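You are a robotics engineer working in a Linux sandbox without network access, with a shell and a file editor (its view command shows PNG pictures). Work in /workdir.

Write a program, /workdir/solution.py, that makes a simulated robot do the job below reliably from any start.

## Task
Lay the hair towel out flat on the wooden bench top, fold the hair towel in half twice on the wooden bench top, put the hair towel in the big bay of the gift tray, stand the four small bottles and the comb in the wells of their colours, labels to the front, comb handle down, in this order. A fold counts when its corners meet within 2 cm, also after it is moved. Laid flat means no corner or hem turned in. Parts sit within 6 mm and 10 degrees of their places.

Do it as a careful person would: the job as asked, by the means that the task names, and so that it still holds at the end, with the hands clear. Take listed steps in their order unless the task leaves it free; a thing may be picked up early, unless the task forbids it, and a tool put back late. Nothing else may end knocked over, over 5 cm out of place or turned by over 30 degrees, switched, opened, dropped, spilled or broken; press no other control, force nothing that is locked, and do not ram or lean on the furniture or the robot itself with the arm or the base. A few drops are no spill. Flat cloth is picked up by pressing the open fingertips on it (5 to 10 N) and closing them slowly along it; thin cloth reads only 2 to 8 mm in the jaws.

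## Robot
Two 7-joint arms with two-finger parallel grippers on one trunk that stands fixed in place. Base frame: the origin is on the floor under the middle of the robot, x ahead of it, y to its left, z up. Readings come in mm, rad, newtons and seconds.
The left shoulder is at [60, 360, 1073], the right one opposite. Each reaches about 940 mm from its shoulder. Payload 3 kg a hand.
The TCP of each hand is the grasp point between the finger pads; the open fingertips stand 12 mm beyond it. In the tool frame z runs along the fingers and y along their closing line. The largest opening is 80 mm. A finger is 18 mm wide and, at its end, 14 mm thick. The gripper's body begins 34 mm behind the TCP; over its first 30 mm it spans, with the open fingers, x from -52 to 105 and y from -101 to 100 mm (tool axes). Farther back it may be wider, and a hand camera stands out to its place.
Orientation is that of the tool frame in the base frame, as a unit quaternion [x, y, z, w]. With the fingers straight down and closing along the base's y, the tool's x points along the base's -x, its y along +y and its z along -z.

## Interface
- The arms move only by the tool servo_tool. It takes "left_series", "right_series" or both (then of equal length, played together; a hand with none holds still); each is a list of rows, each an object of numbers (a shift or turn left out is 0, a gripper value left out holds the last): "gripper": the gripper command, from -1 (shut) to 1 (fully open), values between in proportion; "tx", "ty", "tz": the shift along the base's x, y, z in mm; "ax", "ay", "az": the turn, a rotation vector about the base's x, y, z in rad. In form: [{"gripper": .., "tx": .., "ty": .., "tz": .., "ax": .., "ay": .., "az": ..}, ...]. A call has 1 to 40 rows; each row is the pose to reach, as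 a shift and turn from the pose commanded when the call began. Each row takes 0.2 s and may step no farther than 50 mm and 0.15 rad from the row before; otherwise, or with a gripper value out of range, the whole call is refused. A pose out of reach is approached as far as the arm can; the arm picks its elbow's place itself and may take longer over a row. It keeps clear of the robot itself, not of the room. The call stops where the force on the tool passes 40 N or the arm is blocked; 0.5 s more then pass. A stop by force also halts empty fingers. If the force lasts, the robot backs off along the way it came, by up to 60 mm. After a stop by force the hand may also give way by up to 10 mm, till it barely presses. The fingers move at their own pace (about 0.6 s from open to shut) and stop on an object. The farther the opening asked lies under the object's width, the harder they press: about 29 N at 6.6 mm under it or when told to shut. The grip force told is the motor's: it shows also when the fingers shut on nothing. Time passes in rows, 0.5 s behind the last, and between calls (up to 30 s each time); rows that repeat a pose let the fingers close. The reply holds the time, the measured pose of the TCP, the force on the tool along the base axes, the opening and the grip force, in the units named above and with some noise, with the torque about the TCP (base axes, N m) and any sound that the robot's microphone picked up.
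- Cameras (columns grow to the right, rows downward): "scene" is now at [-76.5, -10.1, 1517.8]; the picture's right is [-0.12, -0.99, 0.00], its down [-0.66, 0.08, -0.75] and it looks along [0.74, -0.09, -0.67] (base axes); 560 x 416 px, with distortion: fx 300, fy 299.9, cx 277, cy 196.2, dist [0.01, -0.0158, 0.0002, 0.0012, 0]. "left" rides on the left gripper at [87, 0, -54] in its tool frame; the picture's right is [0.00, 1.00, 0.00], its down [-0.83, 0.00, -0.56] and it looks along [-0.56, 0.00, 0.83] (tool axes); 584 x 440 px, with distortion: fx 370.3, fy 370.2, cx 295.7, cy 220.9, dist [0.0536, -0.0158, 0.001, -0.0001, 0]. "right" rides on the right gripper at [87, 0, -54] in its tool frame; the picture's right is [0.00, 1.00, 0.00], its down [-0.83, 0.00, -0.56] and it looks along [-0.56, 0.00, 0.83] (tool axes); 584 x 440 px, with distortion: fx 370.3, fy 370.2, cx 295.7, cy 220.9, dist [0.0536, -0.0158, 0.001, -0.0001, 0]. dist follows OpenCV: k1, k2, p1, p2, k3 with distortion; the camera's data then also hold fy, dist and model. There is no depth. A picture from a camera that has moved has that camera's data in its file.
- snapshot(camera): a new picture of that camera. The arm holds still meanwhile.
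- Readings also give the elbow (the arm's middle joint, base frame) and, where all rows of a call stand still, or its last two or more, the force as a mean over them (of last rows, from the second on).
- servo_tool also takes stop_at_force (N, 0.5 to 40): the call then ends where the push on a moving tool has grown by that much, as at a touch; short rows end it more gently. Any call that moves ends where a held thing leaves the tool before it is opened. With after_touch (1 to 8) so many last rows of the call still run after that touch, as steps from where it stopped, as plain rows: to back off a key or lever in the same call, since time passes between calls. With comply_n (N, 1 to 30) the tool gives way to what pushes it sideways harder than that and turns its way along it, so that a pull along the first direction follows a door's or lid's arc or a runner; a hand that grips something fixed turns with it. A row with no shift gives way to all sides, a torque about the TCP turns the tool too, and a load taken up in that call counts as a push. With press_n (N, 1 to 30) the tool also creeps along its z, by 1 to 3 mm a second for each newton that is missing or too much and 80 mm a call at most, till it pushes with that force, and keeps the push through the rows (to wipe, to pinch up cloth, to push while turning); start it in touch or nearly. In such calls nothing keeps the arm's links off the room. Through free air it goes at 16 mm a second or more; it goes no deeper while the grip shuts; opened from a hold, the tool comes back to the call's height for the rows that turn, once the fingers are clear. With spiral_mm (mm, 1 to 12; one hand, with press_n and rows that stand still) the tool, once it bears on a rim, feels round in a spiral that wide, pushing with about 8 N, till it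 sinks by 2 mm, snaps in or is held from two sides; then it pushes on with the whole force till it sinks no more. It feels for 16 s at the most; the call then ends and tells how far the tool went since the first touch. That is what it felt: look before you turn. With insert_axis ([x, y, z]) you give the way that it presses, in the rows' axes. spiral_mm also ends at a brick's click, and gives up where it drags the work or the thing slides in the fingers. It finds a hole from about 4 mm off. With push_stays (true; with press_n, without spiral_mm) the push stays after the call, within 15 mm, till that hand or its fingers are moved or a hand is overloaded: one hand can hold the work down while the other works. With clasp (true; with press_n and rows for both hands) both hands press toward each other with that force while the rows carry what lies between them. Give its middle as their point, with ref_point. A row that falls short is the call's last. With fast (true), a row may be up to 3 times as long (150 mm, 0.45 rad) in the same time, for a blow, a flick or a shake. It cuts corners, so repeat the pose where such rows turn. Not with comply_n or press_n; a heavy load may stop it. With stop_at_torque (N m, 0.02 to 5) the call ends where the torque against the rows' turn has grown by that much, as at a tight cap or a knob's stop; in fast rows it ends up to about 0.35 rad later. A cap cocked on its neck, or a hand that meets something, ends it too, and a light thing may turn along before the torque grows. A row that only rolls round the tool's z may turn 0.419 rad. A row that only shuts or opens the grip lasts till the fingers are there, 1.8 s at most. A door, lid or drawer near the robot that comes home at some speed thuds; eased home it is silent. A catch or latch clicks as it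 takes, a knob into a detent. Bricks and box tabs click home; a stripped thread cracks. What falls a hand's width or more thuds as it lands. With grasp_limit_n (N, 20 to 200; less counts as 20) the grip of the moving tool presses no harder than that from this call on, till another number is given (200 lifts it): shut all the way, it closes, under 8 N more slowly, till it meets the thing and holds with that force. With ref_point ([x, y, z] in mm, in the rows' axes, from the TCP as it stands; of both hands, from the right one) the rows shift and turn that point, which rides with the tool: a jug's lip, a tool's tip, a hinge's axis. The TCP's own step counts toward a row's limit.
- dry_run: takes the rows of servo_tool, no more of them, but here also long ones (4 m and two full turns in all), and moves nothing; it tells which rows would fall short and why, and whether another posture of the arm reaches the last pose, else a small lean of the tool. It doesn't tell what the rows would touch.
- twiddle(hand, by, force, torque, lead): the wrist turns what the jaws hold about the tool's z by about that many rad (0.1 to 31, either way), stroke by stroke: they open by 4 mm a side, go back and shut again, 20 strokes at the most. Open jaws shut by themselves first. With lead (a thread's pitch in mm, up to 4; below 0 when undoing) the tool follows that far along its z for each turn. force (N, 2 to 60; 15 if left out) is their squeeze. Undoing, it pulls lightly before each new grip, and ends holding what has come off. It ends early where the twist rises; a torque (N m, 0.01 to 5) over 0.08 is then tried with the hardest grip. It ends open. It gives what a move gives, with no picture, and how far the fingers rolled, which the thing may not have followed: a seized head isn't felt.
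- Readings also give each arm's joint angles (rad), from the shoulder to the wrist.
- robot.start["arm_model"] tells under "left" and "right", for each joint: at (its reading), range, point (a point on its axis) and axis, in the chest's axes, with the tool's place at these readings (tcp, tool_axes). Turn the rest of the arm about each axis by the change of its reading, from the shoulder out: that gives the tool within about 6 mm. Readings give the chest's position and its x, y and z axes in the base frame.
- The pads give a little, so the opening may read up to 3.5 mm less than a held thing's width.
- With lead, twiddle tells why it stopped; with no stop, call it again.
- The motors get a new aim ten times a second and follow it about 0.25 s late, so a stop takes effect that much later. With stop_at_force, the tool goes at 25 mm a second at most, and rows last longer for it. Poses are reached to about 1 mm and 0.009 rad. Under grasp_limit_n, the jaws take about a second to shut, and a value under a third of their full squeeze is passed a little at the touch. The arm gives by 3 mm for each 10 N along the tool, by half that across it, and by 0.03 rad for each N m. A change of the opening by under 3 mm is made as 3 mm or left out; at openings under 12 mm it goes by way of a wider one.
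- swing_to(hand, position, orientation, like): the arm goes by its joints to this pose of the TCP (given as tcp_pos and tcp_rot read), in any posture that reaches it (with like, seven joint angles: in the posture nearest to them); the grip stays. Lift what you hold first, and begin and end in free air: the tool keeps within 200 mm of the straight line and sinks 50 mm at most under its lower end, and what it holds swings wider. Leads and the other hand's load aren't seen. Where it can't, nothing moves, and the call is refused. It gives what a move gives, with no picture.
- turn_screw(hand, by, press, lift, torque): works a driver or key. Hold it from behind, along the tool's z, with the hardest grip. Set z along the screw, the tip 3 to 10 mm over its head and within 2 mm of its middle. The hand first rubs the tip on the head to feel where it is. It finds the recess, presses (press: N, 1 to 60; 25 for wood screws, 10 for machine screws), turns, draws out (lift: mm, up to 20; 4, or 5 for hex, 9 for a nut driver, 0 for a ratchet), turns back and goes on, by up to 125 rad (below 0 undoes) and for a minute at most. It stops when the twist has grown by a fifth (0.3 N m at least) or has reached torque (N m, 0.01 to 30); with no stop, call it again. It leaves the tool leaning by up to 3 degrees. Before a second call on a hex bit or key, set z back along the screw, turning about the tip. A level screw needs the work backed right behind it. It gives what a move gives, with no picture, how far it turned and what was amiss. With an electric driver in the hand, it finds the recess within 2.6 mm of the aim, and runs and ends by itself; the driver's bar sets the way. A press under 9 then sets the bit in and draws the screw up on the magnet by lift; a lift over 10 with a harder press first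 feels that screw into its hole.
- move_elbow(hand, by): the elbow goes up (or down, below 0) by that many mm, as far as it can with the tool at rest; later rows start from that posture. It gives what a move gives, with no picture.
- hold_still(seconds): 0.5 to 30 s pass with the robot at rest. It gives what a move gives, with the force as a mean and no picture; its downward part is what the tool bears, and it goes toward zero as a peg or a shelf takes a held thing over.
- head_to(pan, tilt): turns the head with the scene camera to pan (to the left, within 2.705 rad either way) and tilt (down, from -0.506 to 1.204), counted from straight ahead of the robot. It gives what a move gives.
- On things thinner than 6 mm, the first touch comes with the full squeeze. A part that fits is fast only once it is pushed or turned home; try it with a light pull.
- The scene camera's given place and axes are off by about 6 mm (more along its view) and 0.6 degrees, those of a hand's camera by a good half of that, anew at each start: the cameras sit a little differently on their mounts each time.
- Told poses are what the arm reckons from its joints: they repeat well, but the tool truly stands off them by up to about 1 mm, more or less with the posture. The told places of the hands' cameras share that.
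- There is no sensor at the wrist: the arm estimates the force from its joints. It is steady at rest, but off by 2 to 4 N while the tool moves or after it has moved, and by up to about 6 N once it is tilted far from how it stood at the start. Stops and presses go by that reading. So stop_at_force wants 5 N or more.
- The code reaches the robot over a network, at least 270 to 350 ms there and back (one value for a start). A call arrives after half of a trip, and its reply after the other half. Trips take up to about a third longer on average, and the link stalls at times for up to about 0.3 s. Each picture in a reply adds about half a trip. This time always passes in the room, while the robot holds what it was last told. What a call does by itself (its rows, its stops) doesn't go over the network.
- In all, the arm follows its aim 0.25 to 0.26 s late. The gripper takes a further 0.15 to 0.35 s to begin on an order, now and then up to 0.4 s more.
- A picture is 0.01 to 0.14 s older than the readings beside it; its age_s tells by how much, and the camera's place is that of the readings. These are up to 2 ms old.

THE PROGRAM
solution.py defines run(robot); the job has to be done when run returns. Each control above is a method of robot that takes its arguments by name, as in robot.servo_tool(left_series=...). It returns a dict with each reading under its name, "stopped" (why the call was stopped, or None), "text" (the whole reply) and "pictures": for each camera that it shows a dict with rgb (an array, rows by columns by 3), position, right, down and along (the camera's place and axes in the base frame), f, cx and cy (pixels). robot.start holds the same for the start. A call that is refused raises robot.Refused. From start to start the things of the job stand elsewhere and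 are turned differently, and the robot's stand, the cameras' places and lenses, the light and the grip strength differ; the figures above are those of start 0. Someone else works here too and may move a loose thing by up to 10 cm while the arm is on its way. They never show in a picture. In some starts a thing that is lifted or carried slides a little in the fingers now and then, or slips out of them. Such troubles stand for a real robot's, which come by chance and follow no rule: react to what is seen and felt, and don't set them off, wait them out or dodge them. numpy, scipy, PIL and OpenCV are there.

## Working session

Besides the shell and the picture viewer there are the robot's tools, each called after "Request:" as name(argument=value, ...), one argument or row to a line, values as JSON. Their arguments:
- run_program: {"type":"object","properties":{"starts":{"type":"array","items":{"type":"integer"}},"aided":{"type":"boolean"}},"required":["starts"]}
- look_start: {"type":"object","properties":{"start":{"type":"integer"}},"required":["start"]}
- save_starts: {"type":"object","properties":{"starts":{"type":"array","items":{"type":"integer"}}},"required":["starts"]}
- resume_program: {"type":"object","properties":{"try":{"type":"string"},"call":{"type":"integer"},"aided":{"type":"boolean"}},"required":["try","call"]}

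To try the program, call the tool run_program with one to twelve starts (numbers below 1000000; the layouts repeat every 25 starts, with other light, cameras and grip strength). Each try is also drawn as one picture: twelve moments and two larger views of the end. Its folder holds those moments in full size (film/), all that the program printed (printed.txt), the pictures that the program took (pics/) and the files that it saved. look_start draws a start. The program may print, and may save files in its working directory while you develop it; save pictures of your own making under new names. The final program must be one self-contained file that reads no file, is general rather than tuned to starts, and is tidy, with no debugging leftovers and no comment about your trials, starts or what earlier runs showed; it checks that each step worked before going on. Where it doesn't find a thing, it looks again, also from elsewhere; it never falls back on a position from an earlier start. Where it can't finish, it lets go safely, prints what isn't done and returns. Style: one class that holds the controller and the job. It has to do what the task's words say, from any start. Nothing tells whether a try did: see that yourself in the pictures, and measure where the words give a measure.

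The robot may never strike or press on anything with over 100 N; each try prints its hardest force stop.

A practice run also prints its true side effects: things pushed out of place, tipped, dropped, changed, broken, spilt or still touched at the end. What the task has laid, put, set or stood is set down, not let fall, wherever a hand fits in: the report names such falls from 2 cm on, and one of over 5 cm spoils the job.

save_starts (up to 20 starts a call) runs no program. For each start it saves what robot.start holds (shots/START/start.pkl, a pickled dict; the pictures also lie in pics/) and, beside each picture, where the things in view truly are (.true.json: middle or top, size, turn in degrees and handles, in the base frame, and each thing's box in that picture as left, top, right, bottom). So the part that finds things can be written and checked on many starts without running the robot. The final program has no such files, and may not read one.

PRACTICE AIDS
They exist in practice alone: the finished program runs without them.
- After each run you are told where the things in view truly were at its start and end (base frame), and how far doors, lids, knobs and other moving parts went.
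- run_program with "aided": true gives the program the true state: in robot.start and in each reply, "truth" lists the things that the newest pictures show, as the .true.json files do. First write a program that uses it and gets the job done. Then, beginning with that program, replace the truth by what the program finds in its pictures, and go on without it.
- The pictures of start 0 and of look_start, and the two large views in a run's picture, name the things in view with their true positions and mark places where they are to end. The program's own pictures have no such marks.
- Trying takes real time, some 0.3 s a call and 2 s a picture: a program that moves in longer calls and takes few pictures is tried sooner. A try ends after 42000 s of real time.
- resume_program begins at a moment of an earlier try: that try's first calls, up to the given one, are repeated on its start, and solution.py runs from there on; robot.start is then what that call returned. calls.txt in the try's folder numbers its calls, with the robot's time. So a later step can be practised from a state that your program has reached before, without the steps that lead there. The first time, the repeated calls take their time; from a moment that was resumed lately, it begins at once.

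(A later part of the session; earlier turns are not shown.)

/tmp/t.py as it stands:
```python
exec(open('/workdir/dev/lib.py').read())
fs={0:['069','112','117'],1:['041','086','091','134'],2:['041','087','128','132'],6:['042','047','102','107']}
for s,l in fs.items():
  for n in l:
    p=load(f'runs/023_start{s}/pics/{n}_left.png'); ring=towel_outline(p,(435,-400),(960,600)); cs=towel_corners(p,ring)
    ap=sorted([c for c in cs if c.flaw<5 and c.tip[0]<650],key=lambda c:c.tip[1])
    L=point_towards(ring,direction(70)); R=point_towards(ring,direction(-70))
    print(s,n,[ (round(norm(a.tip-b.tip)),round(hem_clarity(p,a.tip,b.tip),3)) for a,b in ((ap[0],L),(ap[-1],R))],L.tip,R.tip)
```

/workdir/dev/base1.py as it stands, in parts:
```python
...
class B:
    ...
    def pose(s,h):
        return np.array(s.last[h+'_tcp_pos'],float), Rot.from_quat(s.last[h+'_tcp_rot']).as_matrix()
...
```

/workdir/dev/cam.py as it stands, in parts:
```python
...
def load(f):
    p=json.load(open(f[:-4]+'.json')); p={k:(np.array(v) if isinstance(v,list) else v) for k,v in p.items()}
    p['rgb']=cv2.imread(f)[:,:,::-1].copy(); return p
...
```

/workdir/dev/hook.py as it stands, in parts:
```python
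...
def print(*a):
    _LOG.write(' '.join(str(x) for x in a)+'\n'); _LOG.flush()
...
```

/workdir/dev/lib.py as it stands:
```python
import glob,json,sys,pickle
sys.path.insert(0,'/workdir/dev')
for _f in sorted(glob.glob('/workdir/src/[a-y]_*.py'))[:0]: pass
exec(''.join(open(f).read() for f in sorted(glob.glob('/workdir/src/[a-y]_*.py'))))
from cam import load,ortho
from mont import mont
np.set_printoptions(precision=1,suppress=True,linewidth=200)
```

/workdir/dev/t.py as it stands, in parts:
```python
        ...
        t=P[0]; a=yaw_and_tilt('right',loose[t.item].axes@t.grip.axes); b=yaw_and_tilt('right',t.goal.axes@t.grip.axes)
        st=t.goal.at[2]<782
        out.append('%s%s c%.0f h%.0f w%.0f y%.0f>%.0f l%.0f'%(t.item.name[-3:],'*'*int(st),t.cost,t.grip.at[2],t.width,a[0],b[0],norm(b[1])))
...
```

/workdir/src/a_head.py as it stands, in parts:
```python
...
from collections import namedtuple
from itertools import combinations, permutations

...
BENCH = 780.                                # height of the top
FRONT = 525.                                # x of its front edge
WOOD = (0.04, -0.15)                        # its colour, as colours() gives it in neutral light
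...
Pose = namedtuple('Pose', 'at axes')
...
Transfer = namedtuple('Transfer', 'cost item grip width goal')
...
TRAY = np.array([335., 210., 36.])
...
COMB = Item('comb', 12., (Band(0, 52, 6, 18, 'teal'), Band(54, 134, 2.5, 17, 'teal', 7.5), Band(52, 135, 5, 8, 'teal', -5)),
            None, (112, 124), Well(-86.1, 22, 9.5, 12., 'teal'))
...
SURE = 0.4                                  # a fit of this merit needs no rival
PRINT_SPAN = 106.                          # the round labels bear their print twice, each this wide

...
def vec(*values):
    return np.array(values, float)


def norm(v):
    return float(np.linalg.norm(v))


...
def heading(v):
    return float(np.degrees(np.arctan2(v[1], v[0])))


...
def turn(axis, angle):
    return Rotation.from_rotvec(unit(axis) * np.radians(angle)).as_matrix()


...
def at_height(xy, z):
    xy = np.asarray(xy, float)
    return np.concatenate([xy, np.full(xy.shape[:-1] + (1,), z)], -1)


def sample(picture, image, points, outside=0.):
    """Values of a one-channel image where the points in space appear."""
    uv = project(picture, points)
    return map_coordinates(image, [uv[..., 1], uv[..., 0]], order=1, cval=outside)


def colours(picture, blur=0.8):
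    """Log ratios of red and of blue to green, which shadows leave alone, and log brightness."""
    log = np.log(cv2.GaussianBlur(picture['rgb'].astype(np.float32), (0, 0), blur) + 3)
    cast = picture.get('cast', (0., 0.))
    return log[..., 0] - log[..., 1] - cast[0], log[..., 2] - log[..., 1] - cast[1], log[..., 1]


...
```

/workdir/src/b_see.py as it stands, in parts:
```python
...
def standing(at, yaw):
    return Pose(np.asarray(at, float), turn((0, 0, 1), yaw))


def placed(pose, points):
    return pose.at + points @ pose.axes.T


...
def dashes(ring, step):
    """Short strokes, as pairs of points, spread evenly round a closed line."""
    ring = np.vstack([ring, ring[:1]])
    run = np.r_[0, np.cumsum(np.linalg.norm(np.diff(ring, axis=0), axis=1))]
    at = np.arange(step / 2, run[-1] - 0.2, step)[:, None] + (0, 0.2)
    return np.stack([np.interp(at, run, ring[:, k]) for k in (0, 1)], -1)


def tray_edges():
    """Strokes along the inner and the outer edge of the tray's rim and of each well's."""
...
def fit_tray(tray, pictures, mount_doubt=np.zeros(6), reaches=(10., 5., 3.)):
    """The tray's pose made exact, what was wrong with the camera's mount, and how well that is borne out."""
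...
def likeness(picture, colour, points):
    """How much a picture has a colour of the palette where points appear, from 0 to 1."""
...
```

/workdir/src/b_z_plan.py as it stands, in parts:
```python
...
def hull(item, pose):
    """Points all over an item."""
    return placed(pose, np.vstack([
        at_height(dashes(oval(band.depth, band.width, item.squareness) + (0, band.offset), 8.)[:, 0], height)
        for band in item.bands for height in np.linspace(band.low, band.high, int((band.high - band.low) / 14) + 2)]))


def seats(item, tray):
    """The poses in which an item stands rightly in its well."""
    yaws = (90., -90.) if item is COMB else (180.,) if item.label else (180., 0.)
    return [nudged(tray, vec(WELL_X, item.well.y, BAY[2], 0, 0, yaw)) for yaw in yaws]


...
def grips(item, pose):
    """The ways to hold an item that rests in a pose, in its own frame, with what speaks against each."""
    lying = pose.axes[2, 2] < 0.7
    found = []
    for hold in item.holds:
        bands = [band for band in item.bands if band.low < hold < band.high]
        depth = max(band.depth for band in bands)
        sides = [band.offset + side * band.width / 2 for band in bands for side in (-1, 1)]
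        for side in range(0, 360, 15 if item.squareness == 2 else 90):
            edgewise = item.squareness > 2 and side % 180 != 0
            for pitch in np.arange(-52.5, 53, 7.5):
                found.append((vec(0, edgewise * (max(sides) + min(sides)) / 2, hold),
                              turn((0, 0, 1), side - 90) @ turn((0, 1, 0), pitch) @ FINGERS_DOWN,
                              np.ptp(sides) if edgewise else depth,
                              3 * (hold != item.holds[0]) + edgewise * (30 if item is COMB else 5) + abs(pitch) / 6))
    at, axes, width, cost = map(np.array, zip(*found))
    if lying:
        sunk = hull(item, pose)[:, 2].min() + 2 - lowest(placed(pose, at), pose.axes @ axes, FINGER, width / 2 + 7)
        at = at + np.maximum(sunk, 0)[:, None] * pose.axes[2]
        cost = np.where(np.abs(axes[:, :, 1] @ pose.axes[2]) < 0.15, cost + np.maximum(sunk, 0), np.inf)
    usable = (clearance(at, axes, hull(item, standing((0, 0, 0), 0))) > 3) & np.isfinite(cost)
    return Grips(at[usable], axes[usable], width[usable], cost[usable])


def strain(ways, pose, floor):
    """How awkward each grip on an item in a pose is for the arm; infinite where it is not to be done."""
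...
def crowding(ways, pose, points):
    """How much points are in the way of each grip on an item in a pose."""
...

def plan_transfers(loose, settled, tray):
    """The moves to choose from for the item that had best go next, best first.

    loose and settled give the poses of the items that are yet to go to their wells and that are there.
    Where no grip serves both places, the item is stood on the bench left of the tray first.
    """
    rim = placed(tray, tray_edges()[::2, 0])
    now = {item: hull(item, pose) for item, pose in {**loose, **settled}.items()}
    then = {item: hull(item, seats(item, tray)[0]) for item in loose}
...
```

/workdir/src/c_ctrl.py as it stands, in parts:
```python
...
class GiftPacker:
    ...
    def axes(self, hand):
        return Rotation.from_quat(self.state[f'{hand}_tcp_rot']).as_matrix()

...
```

```bash
cd /workdir && python3 - <<'E'
s=open('src/b_z_plan.py').read()
i=s.index('def plan_transfers')
s=s[:i]+'''def stopovers(item, pose, tray, points):
    """Poses on the free bench left of the tray in which an item may be put down to be gripped anew."""
    spot = max((placed(tray, vec(x, 200, 0)) for x in (-40, -110, 30)),
               key=lambda at: min(90., np.linalg.norm(points - at, axis=1).min()))
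    upright = [] if item is COMB else [standing(spot, yaw) for yaw in range(60, 241, 30)]
    if pose.axes[2, 2] > 0.7:
        return upright
    height = pose.at[2] - hull(item, pose)[:, 2].min()
    return upright + [Pose(spot + (0, 80, height), turn((0, 0, 1), -90 - heading(pose.axes[:, 2])) @ pose.axes)]


def plan_transfers(loose, settled, tray):
    """The moves to choose from for the item that had best go next, best first.

    loose and settled give the poses of the items that are yet to go to their wells and that are there.
    Where no grip serves both places, the item makes a stop on the way.
    """
    now = {item: hull(item, pose) for item, pose in {**loose, **settled}.items()}
    then = {item: hull(item, seats(item, tray)[0]) for item in loose}
    fixed = np.vstack([placed(tray, tray_edges()[::2, 0])] + [now[item] for item in settled])

    def pricing(item, ways, poses, floor, others):
        """A function that tells the cost of each grip in each pose, given which other items are near."""
        alone = np.array([strain(ways, pose, floor) + crowding(ways, pose, fixed) for pose in poses])
        beside = {other: np.array([crowding(ways, pose, points) for pose in poses])
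                  for other, points in others.items() if other is not item}
        return lambda near: alone + sum(cost for other, cost in beside.items() if other in near)

    def choices(item):
        ways, anew = grips(item, loose[item]), grips(item, seats(item, tray)[0])
        stops = stopovers(item, loose[item], tray, np.vstack(list(now.values())))
        picking = pricing(item, ways, [loose[item]], now[item][:, 2].min() + 8, {other: now[other] for other in loose})
        placing, replacing = (pricing(item, each, seats(item, tray), BENCH + 48, then) for each in (ways, anew))
        stopping = [(strain(ways, stop, BENCH + 10) + STOP_COST, strain(anew, stop, BENCH + 10) if stop.axes[2, 2] > 0.7 else 99.)
                    for stop in stops]

        @lru_cache(None)
        def costs(done):
            onward = anew.cost + replacing(done).min(0)
            return (ways.cost + picking(set(loose) - done)
                    + np.vstack([placing(done)] + [down + (up + onward).min() for down, up in stopping]))
        return ways, seats(item, tray) + stops, costs

    options = {item: choices(item) for item in loose}

    def total(order):
        return (sum(min(options[item][2](frozenset(order[:k])).min(initial=np.inf), 2000. - k) for k, item in enumerate(order))
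                + 1000 * (COMB in order[:-1]))

    order = min(permutations(loose), key=total)
    item = next((item for item in order if np.isfinite(options[item][2](frozenset())).any()), order[0])
    ways, goals, costs = options[item]
    table = costs(frozenset())
    ranked = zip(*np.unravel_index(np.argsort(table, axis=None)[:30], table.shape))
    return [Transfer(table[k, i], item, Pose(ways.at[i], ways.axes[i]), ways.width[i], goals[k])
            for k, i in ranked if np.isfinite(table[k, i])]
'''
s=s.replace("for pitch in np.arange(-52.5, 53, 7.5):","for pitch in np.r_[-52.5:53:7.5, (-90., 90.) * lying]:")
s=s.replace("lying = pose.axes[2, 2] < 0.7\n","lying = bool(pose.axes[2, 2] < 0.7)\n")
open('src/b_z_plan.py','w').write(s)
s=open('src/a_head.py').read()
s=s.replace("from itertools import","from functools import lru_cache\nfrom itertools import")
s=s.replace("PRINT_SPAN = 106.                          #","STOP_COST = 35.                             # of putting an item down on the way, in degrees of awkwardness\nPRINT_SPAN = 106.                           #")
open('src/a_head.py','w').write(s)
E
sed -i 's/st=t.goal.at\[2\]<782/st=t.goal.at[0]<800/' dev/t.py; time python3 dev/t.py
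```

```text
0 -250 poo c6 h78 w37 y104>-0 l0 | ner c20 h86 w23 y75>90 l30 | rum c3 h85 w18 y-60>30 l0 | oil c6 h79 w18 y39>90 l7 | omb c3 h112 w5 y90>0 l0 6s
1 -150 poo c8 h78 w37 y124>-0 l7 | ner c20 h86 w23 y75>90 l30 | rum c3 h85 w18 y-60>30 l0 | oil c6 h79 w18 y117>90 l7 | omb c2 h112 w5 y90>0 l0 6s
2 -150 ner c15 h78 w37 y165>180 l0 | poo c15 h86 w23 y-74>90 l0 | rum c3 h85 w18 y-60>30 l0 | oil c6 h79 w18 y8>90 l7 | omb c2 h112 w5 y90>0 l0 6s
3 -50 poo c12 h78 w37 y33>180 l15 | ner c26 h86 w23 y75>90 l30 | rum c4 h64 w20 y135>45 l7 | oil c8 h79 w18 y58>75 l15 | omb c5 h112 w5 y90>0 l7 6s
4 -150 poo c11 h78 w37 y105>180 l7 | ner c18 h86 w23 y77>90 l30 | rum c3 h85 w18 y-58>30 l0 | oil c6 h79 w18 y38>90 l7 | omb c2 h112 w5 y92>0 l0 6s
5 -150 poo c8 h78 w37 y-29>-0 l7 | ner c20 h86 w23 y75>90 l30 | rum c3 h85 w18 y-60>30 l0 | oil c6 h79 w18 y-8>90 l7 | omb c2 h112 w5 y90>0 l0 6s
6 -150 ner c15 h78 w37 y165>180 l0 | poo c15 h86 w23 y-24>90 l0 | rum c3 h85 w18 y-60>30 l0 | oil c6 h79 w18 y-83>90 l7 | omb c2 h112 w5 y90>0 l0 6s
7 -150 poo* c61 h78 w23 y-90>120 l53 | poo c8 h78 w37 y30>-0 l7 | ner c19 h86 w23 y75>90 l30 | rum c3 h85 w18 y-60>30 l0 | oil c6 h79 w18 y95>90 l7 | omb c2 h112 w5 y90>0 l0 7s
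8 -150 poo c10 h78 w37 y144>-0 l15 | oil c2 h55 w28 y-40>-45 l0 | ner c20 h86 w23 y75>90 l30 | rum c11 h85 w18 y30>-60 l22 | omb c2 h112 w5 y90>0 l0 5s
9 -200 ner c13 h78 w37 y165>180 l0 | poo c9 h86 w23 y68>90 l0 | rum c3 h85 w18 y-60>30 l0 | oil c6 h79 w18 y-16>90 l7 | omb c2 h112 w5 y90>0 l0 6s
10 -150 poo c14 h78 w37 y-97>180 l7 | ner c20 h86 w23 y75>90 l30 | rum c3 h85 w18 y-60>30 l0 | oil c6 h79 w18 y134>90 l7 | omb c2 h112 w5 y90>0 l0 6s
11 -250 ner c14 h78 w37 y165>180 l0 | poo c5 h86 w23 y-111>90 l0 | rum c3 h85 w18 y-60>30 l0 | oil c6 h79 w18 y42>90 l7 | omb c3 h112 w5 y90>0 l0 6s
12 -50 oil c5 h55 w28 y120>135 l15 | poo* c50 h78 w23 y39>60 l7 | poo c12 h78 w37 y150>180 l15 | ner c26 h86 w23 y75>90 l30 | rum c13 h85 w18 y30>-60 l15 | omb c5 h112 w5 y90>0 l7 5s
13 -150 ner c15 h78 w37 y165>180 l0 | poo c15 h86 w23 y73>90 l0 | rum c3 h85 w18 y-60>30 l0 | oil c6 h79 w18 y88>90 l7 | omb c2 h112 w5 y90>0 l0 6s
14 -250 ner c14 h78 w37 y165>180 l0 | poo c4 h86 w23 y-86>90 l0 | rum c3 h85 w18 y-60>30 l0 | oil c6 h79 w18 y-27>90 l7 | omb c3 h112 w5 y90>0 l0 6s
15 -150 poo c8 h78 w37 y123>180 l7 | ner c20 h86 w23 y75>90 l30 | rum c3 h85 w18 y-60>30 l0 | oil c6 h79 w18 y-46>90 l7 | omb c2 h112 w5 y90>0 l0 6s
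16 -250 ner c14 h78 w37 y165>180 l0 | poo c4 h86 w23 y84>90 l0 | rum c3 h85 w18 y-60>30 l0 | oil c6 h79 w18 y-52>90 l7 | omb c3 h112 w5 y90>0 l0 5s
17 -150 ner c15 h78 w37 y165>180 l0 | poo c15 h86 w23 y125>90 l0 | rum c3 h85 w18 y-60>30 l0 | oil c6 h79 w18 y-40>90 l7 | omb c2 h112 w5 y90>0 l0 5s
18 -200 poo c12 h86 w23 y-68>90 l22 | ner c20 h86 w23 y75>90 l30 | rum c3 h85 w18 y-60>30 l0 | oil c6 h79 w18 y-6>90 l7 | omb c2 h112 w5 y90>0 l0 6s
19 -100 poo c16 h78 w23 y14>90 l15 | ner c19 h86 w23 y77>90 l30 | rum c3 h64 w20 y137>45 l7 | oil c6 h79 w18 y68>75 l7 | omb c4 h112 w5 y92>0 l0 6s
20 -150 poo c49 h86 w37 y130>180 l45 | ner c20 h86 w23 y75>90 l30 | rum c3 h85 w18 y-60>30 l0 | oil c8 h79 w18 y-60>60 l8 | omb c2 h112 w5 y90>0 l0 5s
21 -150 poo c11 h86 w37 y110>-0 l7 | oil c2 h55 w28 y72>45 l0 | ner c18 h86 w23 y73>90 l30 | rum c11 h85 w18 y28>-60 l15 | omb c2 h112 w5 y88>0 l0 5s
22 -250 ner c14 h78 w37 y165>180 l0 | poo c4 h86 w23 y104>90 l0 | rum c3 h85 w18 y-60>30 l0 | oil* c65 h79 w18 y-90>90 l53 | oil c6 h79 w18 y180>90 l7 | omb c3 h112 w5 y90>0 l0 5s
23 -150 poo c8 h78 w37 y109>-0 l7 | ner c20 h86 w23 y75>90 l30 | rum c3 h85 w18 y-60>30 l0 | oil c6 h79 w18 y98>90 l7 | omb c2 h112 w5 y90>0 l0 6s
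24 -150 poo c8 h78 w37 y102>-0 l7 | ner c20 h86 w23 y75>90 l30 | rum c3 h85 w18 y-60>30 l0 | oil c6 h79 w18 y27>90 l7 | omb c2 h112 w5 y90>0 l0 6s
real	2m23.238s
user	2m10.633s
sys	0m8.674s
```

```bash
cd /workdir && cat dev/mont.py dev/b1.py dev/r2.py dev/exp9.py dev/exp10.py; python3 -c "
import cv2,numpy as np
I=[cv2.imread('shots/%d/pics/000_scene.png'%s) for s in (0,3,7,12,16,22)]
cv2.imwrite('/tmp/m.png',np.vstack([np.hstack(I[:3]),np.hstack(I[3:])]))"
```

```text
import sys,cv2,numpy as np
def mont(files,out,cols=3,scale=1.0):
    ims=[]
    for f in files:
        im=cv2.imread(f) if isinstance(f,str) else f
        if scale!=1: im=cv2.resize(im,None,fx=scale,fy=scale,interpolation=cv2.INTER_CUBIC if scale>1 else cv2.INTER_AREA)
        if isinstance(f,str): cv2.putText(im,'/'.join(f.split('/')[-3:]),(4,14),0,0.45,(0,255,255),1)
        ims.append(im)
    H=max(i.shape[0] for i in ims); W=max(i.shape[1] for i in ims)
    rows=(len(ims)+cols-1)//cols
    M=np.zeros((H*rows,W*cols,3),np.uint8)
    for k,im in enumerate(ims): M[k//cols*H:k//cols*H+im.shape[0],k%cols*W:k%cols*W+im.shape[1]]=im
    cv2.imwrite(out,M)
if __name__=='__main__':
    mont(sys.argv[4:],sys.argv[1],int(sys.argv[2]),float(sys.argv[3]))
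def run(robot):
    j=Dev(robot)
    for t in robot.start.get('truth',[]): j.seen[t['name']]=t
    y0=j.seen['wooden bench top']['top'][1]; j.lane=y0+15
    j.park('left','right'); j.picture('scene'); j.calibrate('right')
    print('mount',j.mount['right'].tolist(),'cast',j.cast['right'])
    def look(x,y,z,d,yaw,dip):
        try: j.go({'right':j.viewpoint(vec(x,y0+y,z),d,yaw,dip)},rest=1); j.picture('right')
        except Setback as e: print(e)
    look(730,-90,800,400,0,10)
    look(760,-90,800,330,90,0)
    look(800,-90,800,300,-50,0)
    look(825,-90,805,230,0,10)
    look(650,-350,800,480,0,15)
    look(650,-350,820,430,70,0)
    for n in ('mini shampoo','hair oil','hair serum'):
        c=j.seen[n]['centre']
        for yaw in (-20,70): look(c[0],c[1]-y0,c[2]+10,260,yaw,-5)
    import json; json.dump(j.seen,open('seen.json','w'))
SLOW=[(g,(g-4)/2,0) for g in (16,16,24,32,40,48,56,60,60,60,60)]+[(60,28,30)]
PIN=[(16,4,0)]*4+[(80,o,0) for o in (16,28,36,36,36,36)]+[(80,36,30)]
FREE=[(16,0,0)]*4+[(16,0,8)]+[(80,0,8)]*4+[(80,20,12),(80,30,40)]
REL={2:SLOW,1:PIN}; V={}
VS=[dict(off=60,gap=46.,r=PIN),dict(off=60,gap=40.,r=PIN),dict(off=66,gap=46.,r=PIN),dict(off=66,gap=40.,r=PIN)]
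def run(robot):
    j=Dev(robot)
    for t in robot.start.get('truth',[]): j.seen[t['name']]=t
    j.lane=j.seen['wooden bench top']['top'][1]+15
    j.park('left'); j.calibrate('right'); j.park('right'); j.calibrate('left')
    for k in range(4):
        V.update(VS[k%4]); REL[1]=V['r']
        try:
            t0=j.state['t']; f=j.lay_flat(); t1=j.state['t']
            tips=j.fold_once(*f); c=np.array(j.seen['hair towel']['own_corners'])
            o=np.argsort(c[:,1]); r=o[:2][np.argsort(c[o[:2],2])]; l=o[2:][np.argsort(c[o[2:],2])]
            s1='F1 r%s l%s'%((c[r[1]]-c[r[0]])[:2].astype(int),(c[l[1]]-c[l[0]])[:2].astype(int))
            b=j.fold_twice(tips); c=np.array(j.seen['hair towel']['own_corners'])
            print('RES v%d n%d lay %.0fs'%(k%4,j.n,t1-t0),s1,'| L2,3,4',*[(c[i]-c[r[0]])[:2].astype(int) for i in (r[1],l[1],l[0])],j.tw().split()[-1],'box %.0f %.0f'%b[2:],'w %.1f'%j.lastw)
        except Setback as e: print('RES v%d FAILED'%(k%4),e)
    j.dump()
_p=Dev.pinch
def _pp(s,p):
    _p(s,p); s.lastw=s.gap('left')
Dev.pinch=_pp
def slide(b):
    c=b.corners()[:,:2]
    P=V(c[:,0].mean()-65,c[:,1].mean()+95)
    R=rz(45)@DOWN
    b.path(right=([450,-350,1100],DOWN),left=(V(*P,900),R,70))
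    b.path(left=(V(*P,815),R,70))
    b.last=b.r.servo_tool(left_series=[{'tx':0}]*5,press_n=3); b.tw('pressed %s'%b.pose('left')[0]); gaps(b); b.snap('left')
    p=b.pose('left')[0]
    b.path(left=(V(680,60,p[2]),rz(-45)@DOWN),step=15,turn=0.1); b.tw('turned'); gaps(b); b.snap('left')
    b.path(left=(V(585,60,p[2]),None),step=15); b.tw('dragged'); gaps(b); b.snap('left')
    b.path(left=(V(585,60,900),None))
def run(robot):
    b=B(robot); b.y0=-150
    b.snap('right'); gaps(b)
    slide(b)
    top(b,590,210,300)
def carry(b):
    c=b.corners()[:,:2]
    y=c[:,1].mean()+55
    R=rz(90)@DOWN; G=ry(-48)@R; d=G[:,2]
    T=V(520,y,792)-12*d
    b.path(right=[(V(470,y,900),R,80),(T+V(-50,0,40),G),(T+V(-45,0,0),G),(T,G)],step=30); joints(b); b.snap('right'); gaps(b)
    b.last=b.r.servo_tool(right_series=[{'gripper':-1}],grasp_limit_n=60); b.tw('shut'); gaps(b); b.snap('right')
    yb=b.y0-90-12
    H=V(770,yb,1020)
    b.path(right=[(T+V(5,0,50),G),(V(570,y,950),ry(-20)@R),(V(650,y,1030),R),(H,lean('right',H,R))],step=35,hold=2); b.tw('hang'); gaps(b); b.snap('scene'); joints(b)
    E=ry(-15)@R
    b.path(right=[(V(740,yb,965),E),(V(690,yb,900),E),(V(630,yb,845),E),(V(585,yb,822),E)],step=25); b.tw('laid'); gaps(b); b.snap('right'); joints(b)
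    b.path(right=(V(572,yb,828),None,40),hold=1); b.tw('open'); gaps(b); b.snap('right')
    b.path(right=(V(555,yb,900),None)); b.snap('right')
def run(robot):
    b=B(robot); b.y0=-150
    b.snap('right'); gaps(b)
    carry(b)
    top(b,667,-90,300)
```

View /tmp/m.png

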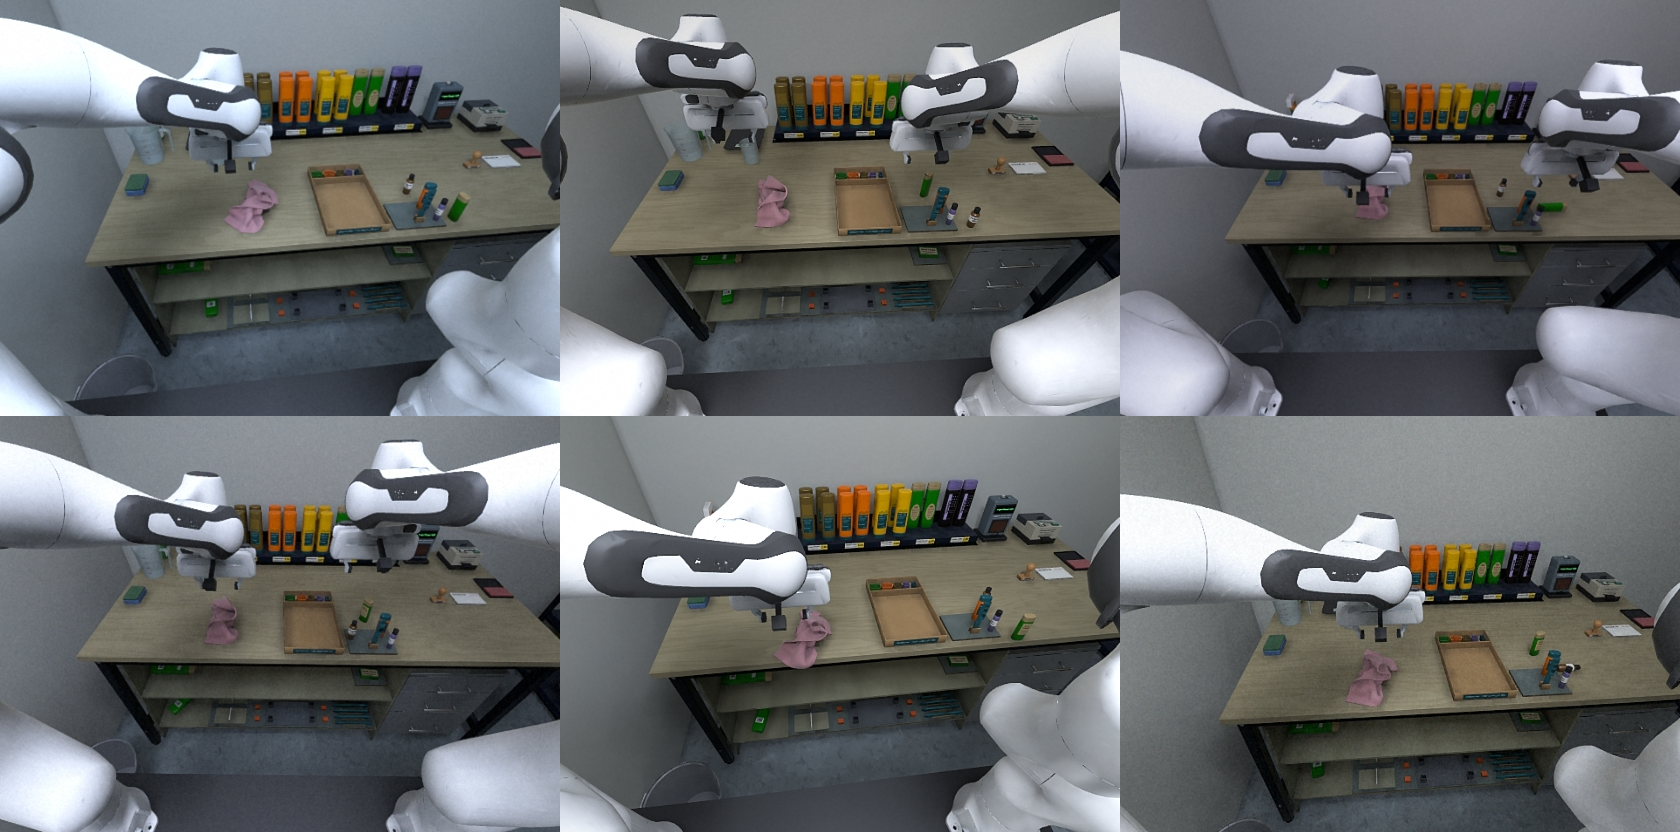

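```bash
cd /workdir && cat dev/cam.py | head -30; cat >> src/b_see.py <<'E'


def search_tray(picture):
    """The tray's rough pose: the rectangle on the bench that is card along its walls, with none round it."""
    red, blue, _ = colours({**picture, 'cast': (0., 0.)}, 2.)
    bench = at_height(np.mgrid[FRONT + 15:900:8, -700:500:8].reshape(2, -1).T, BENCH)
    picture = {**picture, 'cast': [np.nanmedian(sample(picture, tint, bench, np.nan)) - wood
                                   for tint, wood in zip((red, blue), WOOD)]}
    corners = np.array([(1, 1), (-1, 1), (-1, -1), (1, -1)])
    inner, outer = (dashes(corners * (TRAY[:2] / 2 + margin), 16.)[:, 0] for margin in (-6, 10))
    middles = at_height(np.mgrid[620:860:4, -560:120:4].reshape(2, -1).T, BENCH)[:, None]
    best = 0., None
    for yaw in range(-24, 25, 3):
        axes = turn((0, 0, 1), yaw)
        walls = likeness(picture, 'card', middles + at_height(inner, TRAY[2] - 6) @ axes.T).mean(1)
        around = np.min([likeness(picture, 'card', middles + at_height(outer, z) @ axes.T) for z in (0., TRAY[2])], 0).mean(1)
        scores = walls - around
        if scores.max() > best[0]:
            best = scores.max(), standing(middles[np.argmax(scores), 0], yaw)
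    return best[::-1]
E
cat > dev/t3.py <<'E'
exec(open('dev/bl.py').read())
import time
for s in range(27):
    p=load('shots/%d/pics/000_scene.png'%s); T={t['name']:t for t in json.load(open('shots/%d/pics/000_scene.true.json'%s))['things']}
    t0=time.time(); tr,m=search_tray(p); c=T['gift tray']
    t2,e,su=fit_tray(tr,[p],reaches=(4.,2.))
    print(s,np.round(tr.at[:2]-c['centre'][:2]),heading(tr.axes[:,0]).__round__(),'%.2f'%m,np.round(t2.at[:2]-c['centre'][:2]),'%.1f %.2f'%(heading(t2.axes[:,0]),su),c['centre'],c['yaw'],'%.1fs'%(time.time()-t0))
E
python3 dev/t3.py
```

```text
import json,numpy as np,cv2,glob,os
def load(f):
    p=json.load(open(f[:-4]+'.json')); p={k:(np.array(v) if isinstance(v,list) else v) for k,v in p.items()}
    p['rgb']=cv2.imread(f)[:,:,::-1].copy(); return p
def proj(p,X):
    R=np.array([p['right'],p['down'],p['along']]); c=(np.asarray(X,float)-p['position'])@R.T
    z=np.maximum(c[...,2],1e-3); x=c[...,0]/z; y=c[...,1]/z; k1,k2,p1,p2,k3=p['dist']; r2=np.minimum(x*x+y*y,2.5); f=1+k1*r2+k2*r2*r2+k3*r2**3
    return np.stack([p['f']*(x*f+2*p1*x*y+p2*(r2+2*x*x))+p['cx'],p['fy']*(y*f+p1*(r2+2*y*y)+2*p2*x*y)+p['cy']],-1)
def ortho(p,x0,x1,y0,y1,z=785,res=1.0):
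    xs=np.arange(x1,x0,-res); ys=np.arange(y1,y0,-res)
    X,Y=np.meshgrid(xs,ys,indexing='ij'); uv=proj(p,np.stack([X,Y,np.full_like(X,z)],-1)).astype(np.float32)
    return cv2.remap(p['rgb'],uv[...,0],uv[...,1],cv2.INTER_LINEAR)Traceback (most recent call last):
  File "/workdir/dev/t3.py", line 5, in <module>
    t0=time.time(); tr,m=search_tray(p); c=T['gift tray']
                                           ~^^^^^^^^^^^^^
KeyError: 'gift tray'
```

```bash
cd /workdir && python3 - <<'E'
import json
for t in json.load(open('shots/0/pics/000_scene.true.json'))['things']: print({k:v for k,v in t.items() if k!='box'} if 'tray' in t['name'] or 'well' in t['name'] else t['name'])
E
sed -i "s/c=T\['gift tray'\]/b=T['big bay of the gift tray']; c={'centre':np.add(b['top'],(37.5,0,0)),'yaw':b.get('yaw')}/" dev/t3.py; python3 dev/t3.py
```

```text
hair towel
wooden bench top
{'name': 'big bay of the gift tray', 'top': [667.0, -340.0, 784.0], 'size': [202.0, 252.0], 'yaw': -90.0}
mini shampoo
mini conditioner
hair oil
hair serum
comb
0 [-0. -4.] 0 0.94 [-10.  -2.] -0.3 0.74 [ 704.5 -340.   784. ] -90.0 2.6s
1 [32.  0.] 0 0.91 [20.  8.] -0.8 0.71 [ 704.5 -240.   784. ] -90.0 2.4s
2 [12.  4.] 0 0.92 [-0.  6.] -0.1 0.75 [ 704.5 -240.   784. ] -90.0 2.6s
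3 [24. -8.] 0 0.92 [11. -0.] -1.3 0.61 [ 704.5 -140.   784. ] -90.0 2.4s
4 [ 12. -12.] 0 0.94 [ 1. -6.] -0.2 0.68 [ 704.5 -240.   784. ] -90.0 2.4s
5 [16.  0.] 0 0.81 [7. 1.] -1.0 0.59 [ 704.5 -240.   784. ] -90.0 2.5s
6 [  8. -12.] 0 0.83 [ 1. -8.] -0.5 0.60 [ 704.5 -240.   784. ] -90.0 2.4s
7 [12.  0.] 0 0.92 [2. 4.] 0.1 0.74 [ 704.5 -240.   784. ] -90.0 2.6s
8 [4. 4.] 0 0.93 [-6.  6.] -0.3 0.72 [ 704.5 -240.   784. ] -90.0 2.5s
9 [ 4. 10.] 0 0.89 [-5. 15.] 0.7 0.73 [ 704.5 -290.   784. ] -90.0 2.4s
10 [20.  4.] 0 0.91 [8. 9.] -1.0 0.78 [ 704.5 -240.   784. ] -90.0 2.5s
11 [12.  8.] 0 0.92 [-0. 10.] 0.5 0.74 [ 704.5 -340.   784. ] -90.0 2.2s
12 [ 8. 12.] 0 0.90 [-3. 19.] -2.3 0.74 [ 704.5 -140.   784. ] -90.0 2.2s
13 [-4.  4.] 0 0.90 [-13.   6.] 0.1 0.81 [ 704.5 -240.   784. ] -90.0 2.6s
14 [ 8. -8.] 0 0.94 [-3. -5.] -0.1 0.73 [ 704.5 -340.   784. ] -90.0 2.6s
15 [ -8. -20.] 0 0.91 [-18. -14.] -0.4 0.76 [ 704.5 -240.   784. ] -90.0 2.6s
16 [4. 0.] 0 0.94 [-5.  5.] 0.2 0.70 [ 704.5 -340.   784. ] -90.0 2.6s
17 [-12.   0.] 0 0.92 [-22.   1.] -0.1 0.72 [ 704.5 -240.   784. ] -90.0 2.5s
18 [-8. -2.] 0 0.92 [-19.   0.] -0.0 0.80 [ 704.5 -290.   784. ] -90.0 2.6s
19 [ 8. 26.] 0 0.89 [-1. 29.] 0.2 0.79 [ 704.5 -190.   784. ] -90.0 2.6s
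20 [ 8. -4.] 0 0.91 [-3. -1.] 0.2 0.77 [ 704.5 -240.   784. ] -90.0 2.6s
21 [ 12. -28.] 0 0.91 [  3. -22.] -1.0 0.62 [ 704.5 -240.   784. ] -90.0 2.5s
22 [-0.  0.] 0 0.92 [-11.  -2.] -0.2 0.76 [ 704.5 -340.   784. ] -90.0 2.6s
23 [ 24. -20.] 0 0.91 [ 14. -16.] -0.2 0.67 [ 704.5 -240.   784. ] -90.0 2.6s
24 [ 8. 16.] 0 0.93 [-2. 20.] 0.3 0.78 [ 704.5 -240.   784. ] -90.0 2.4s
25 [12.  8.] 0 0.91 [3. 9.] 0.3 0.82 [ 704.5 -340.   784. ] -90.0 2.5s
26 [-0.  4.] 0 0.89 [-11.   8.] 0.1 0.78 [ 704.5 -240.   784. ] -90.0 2.6s
```

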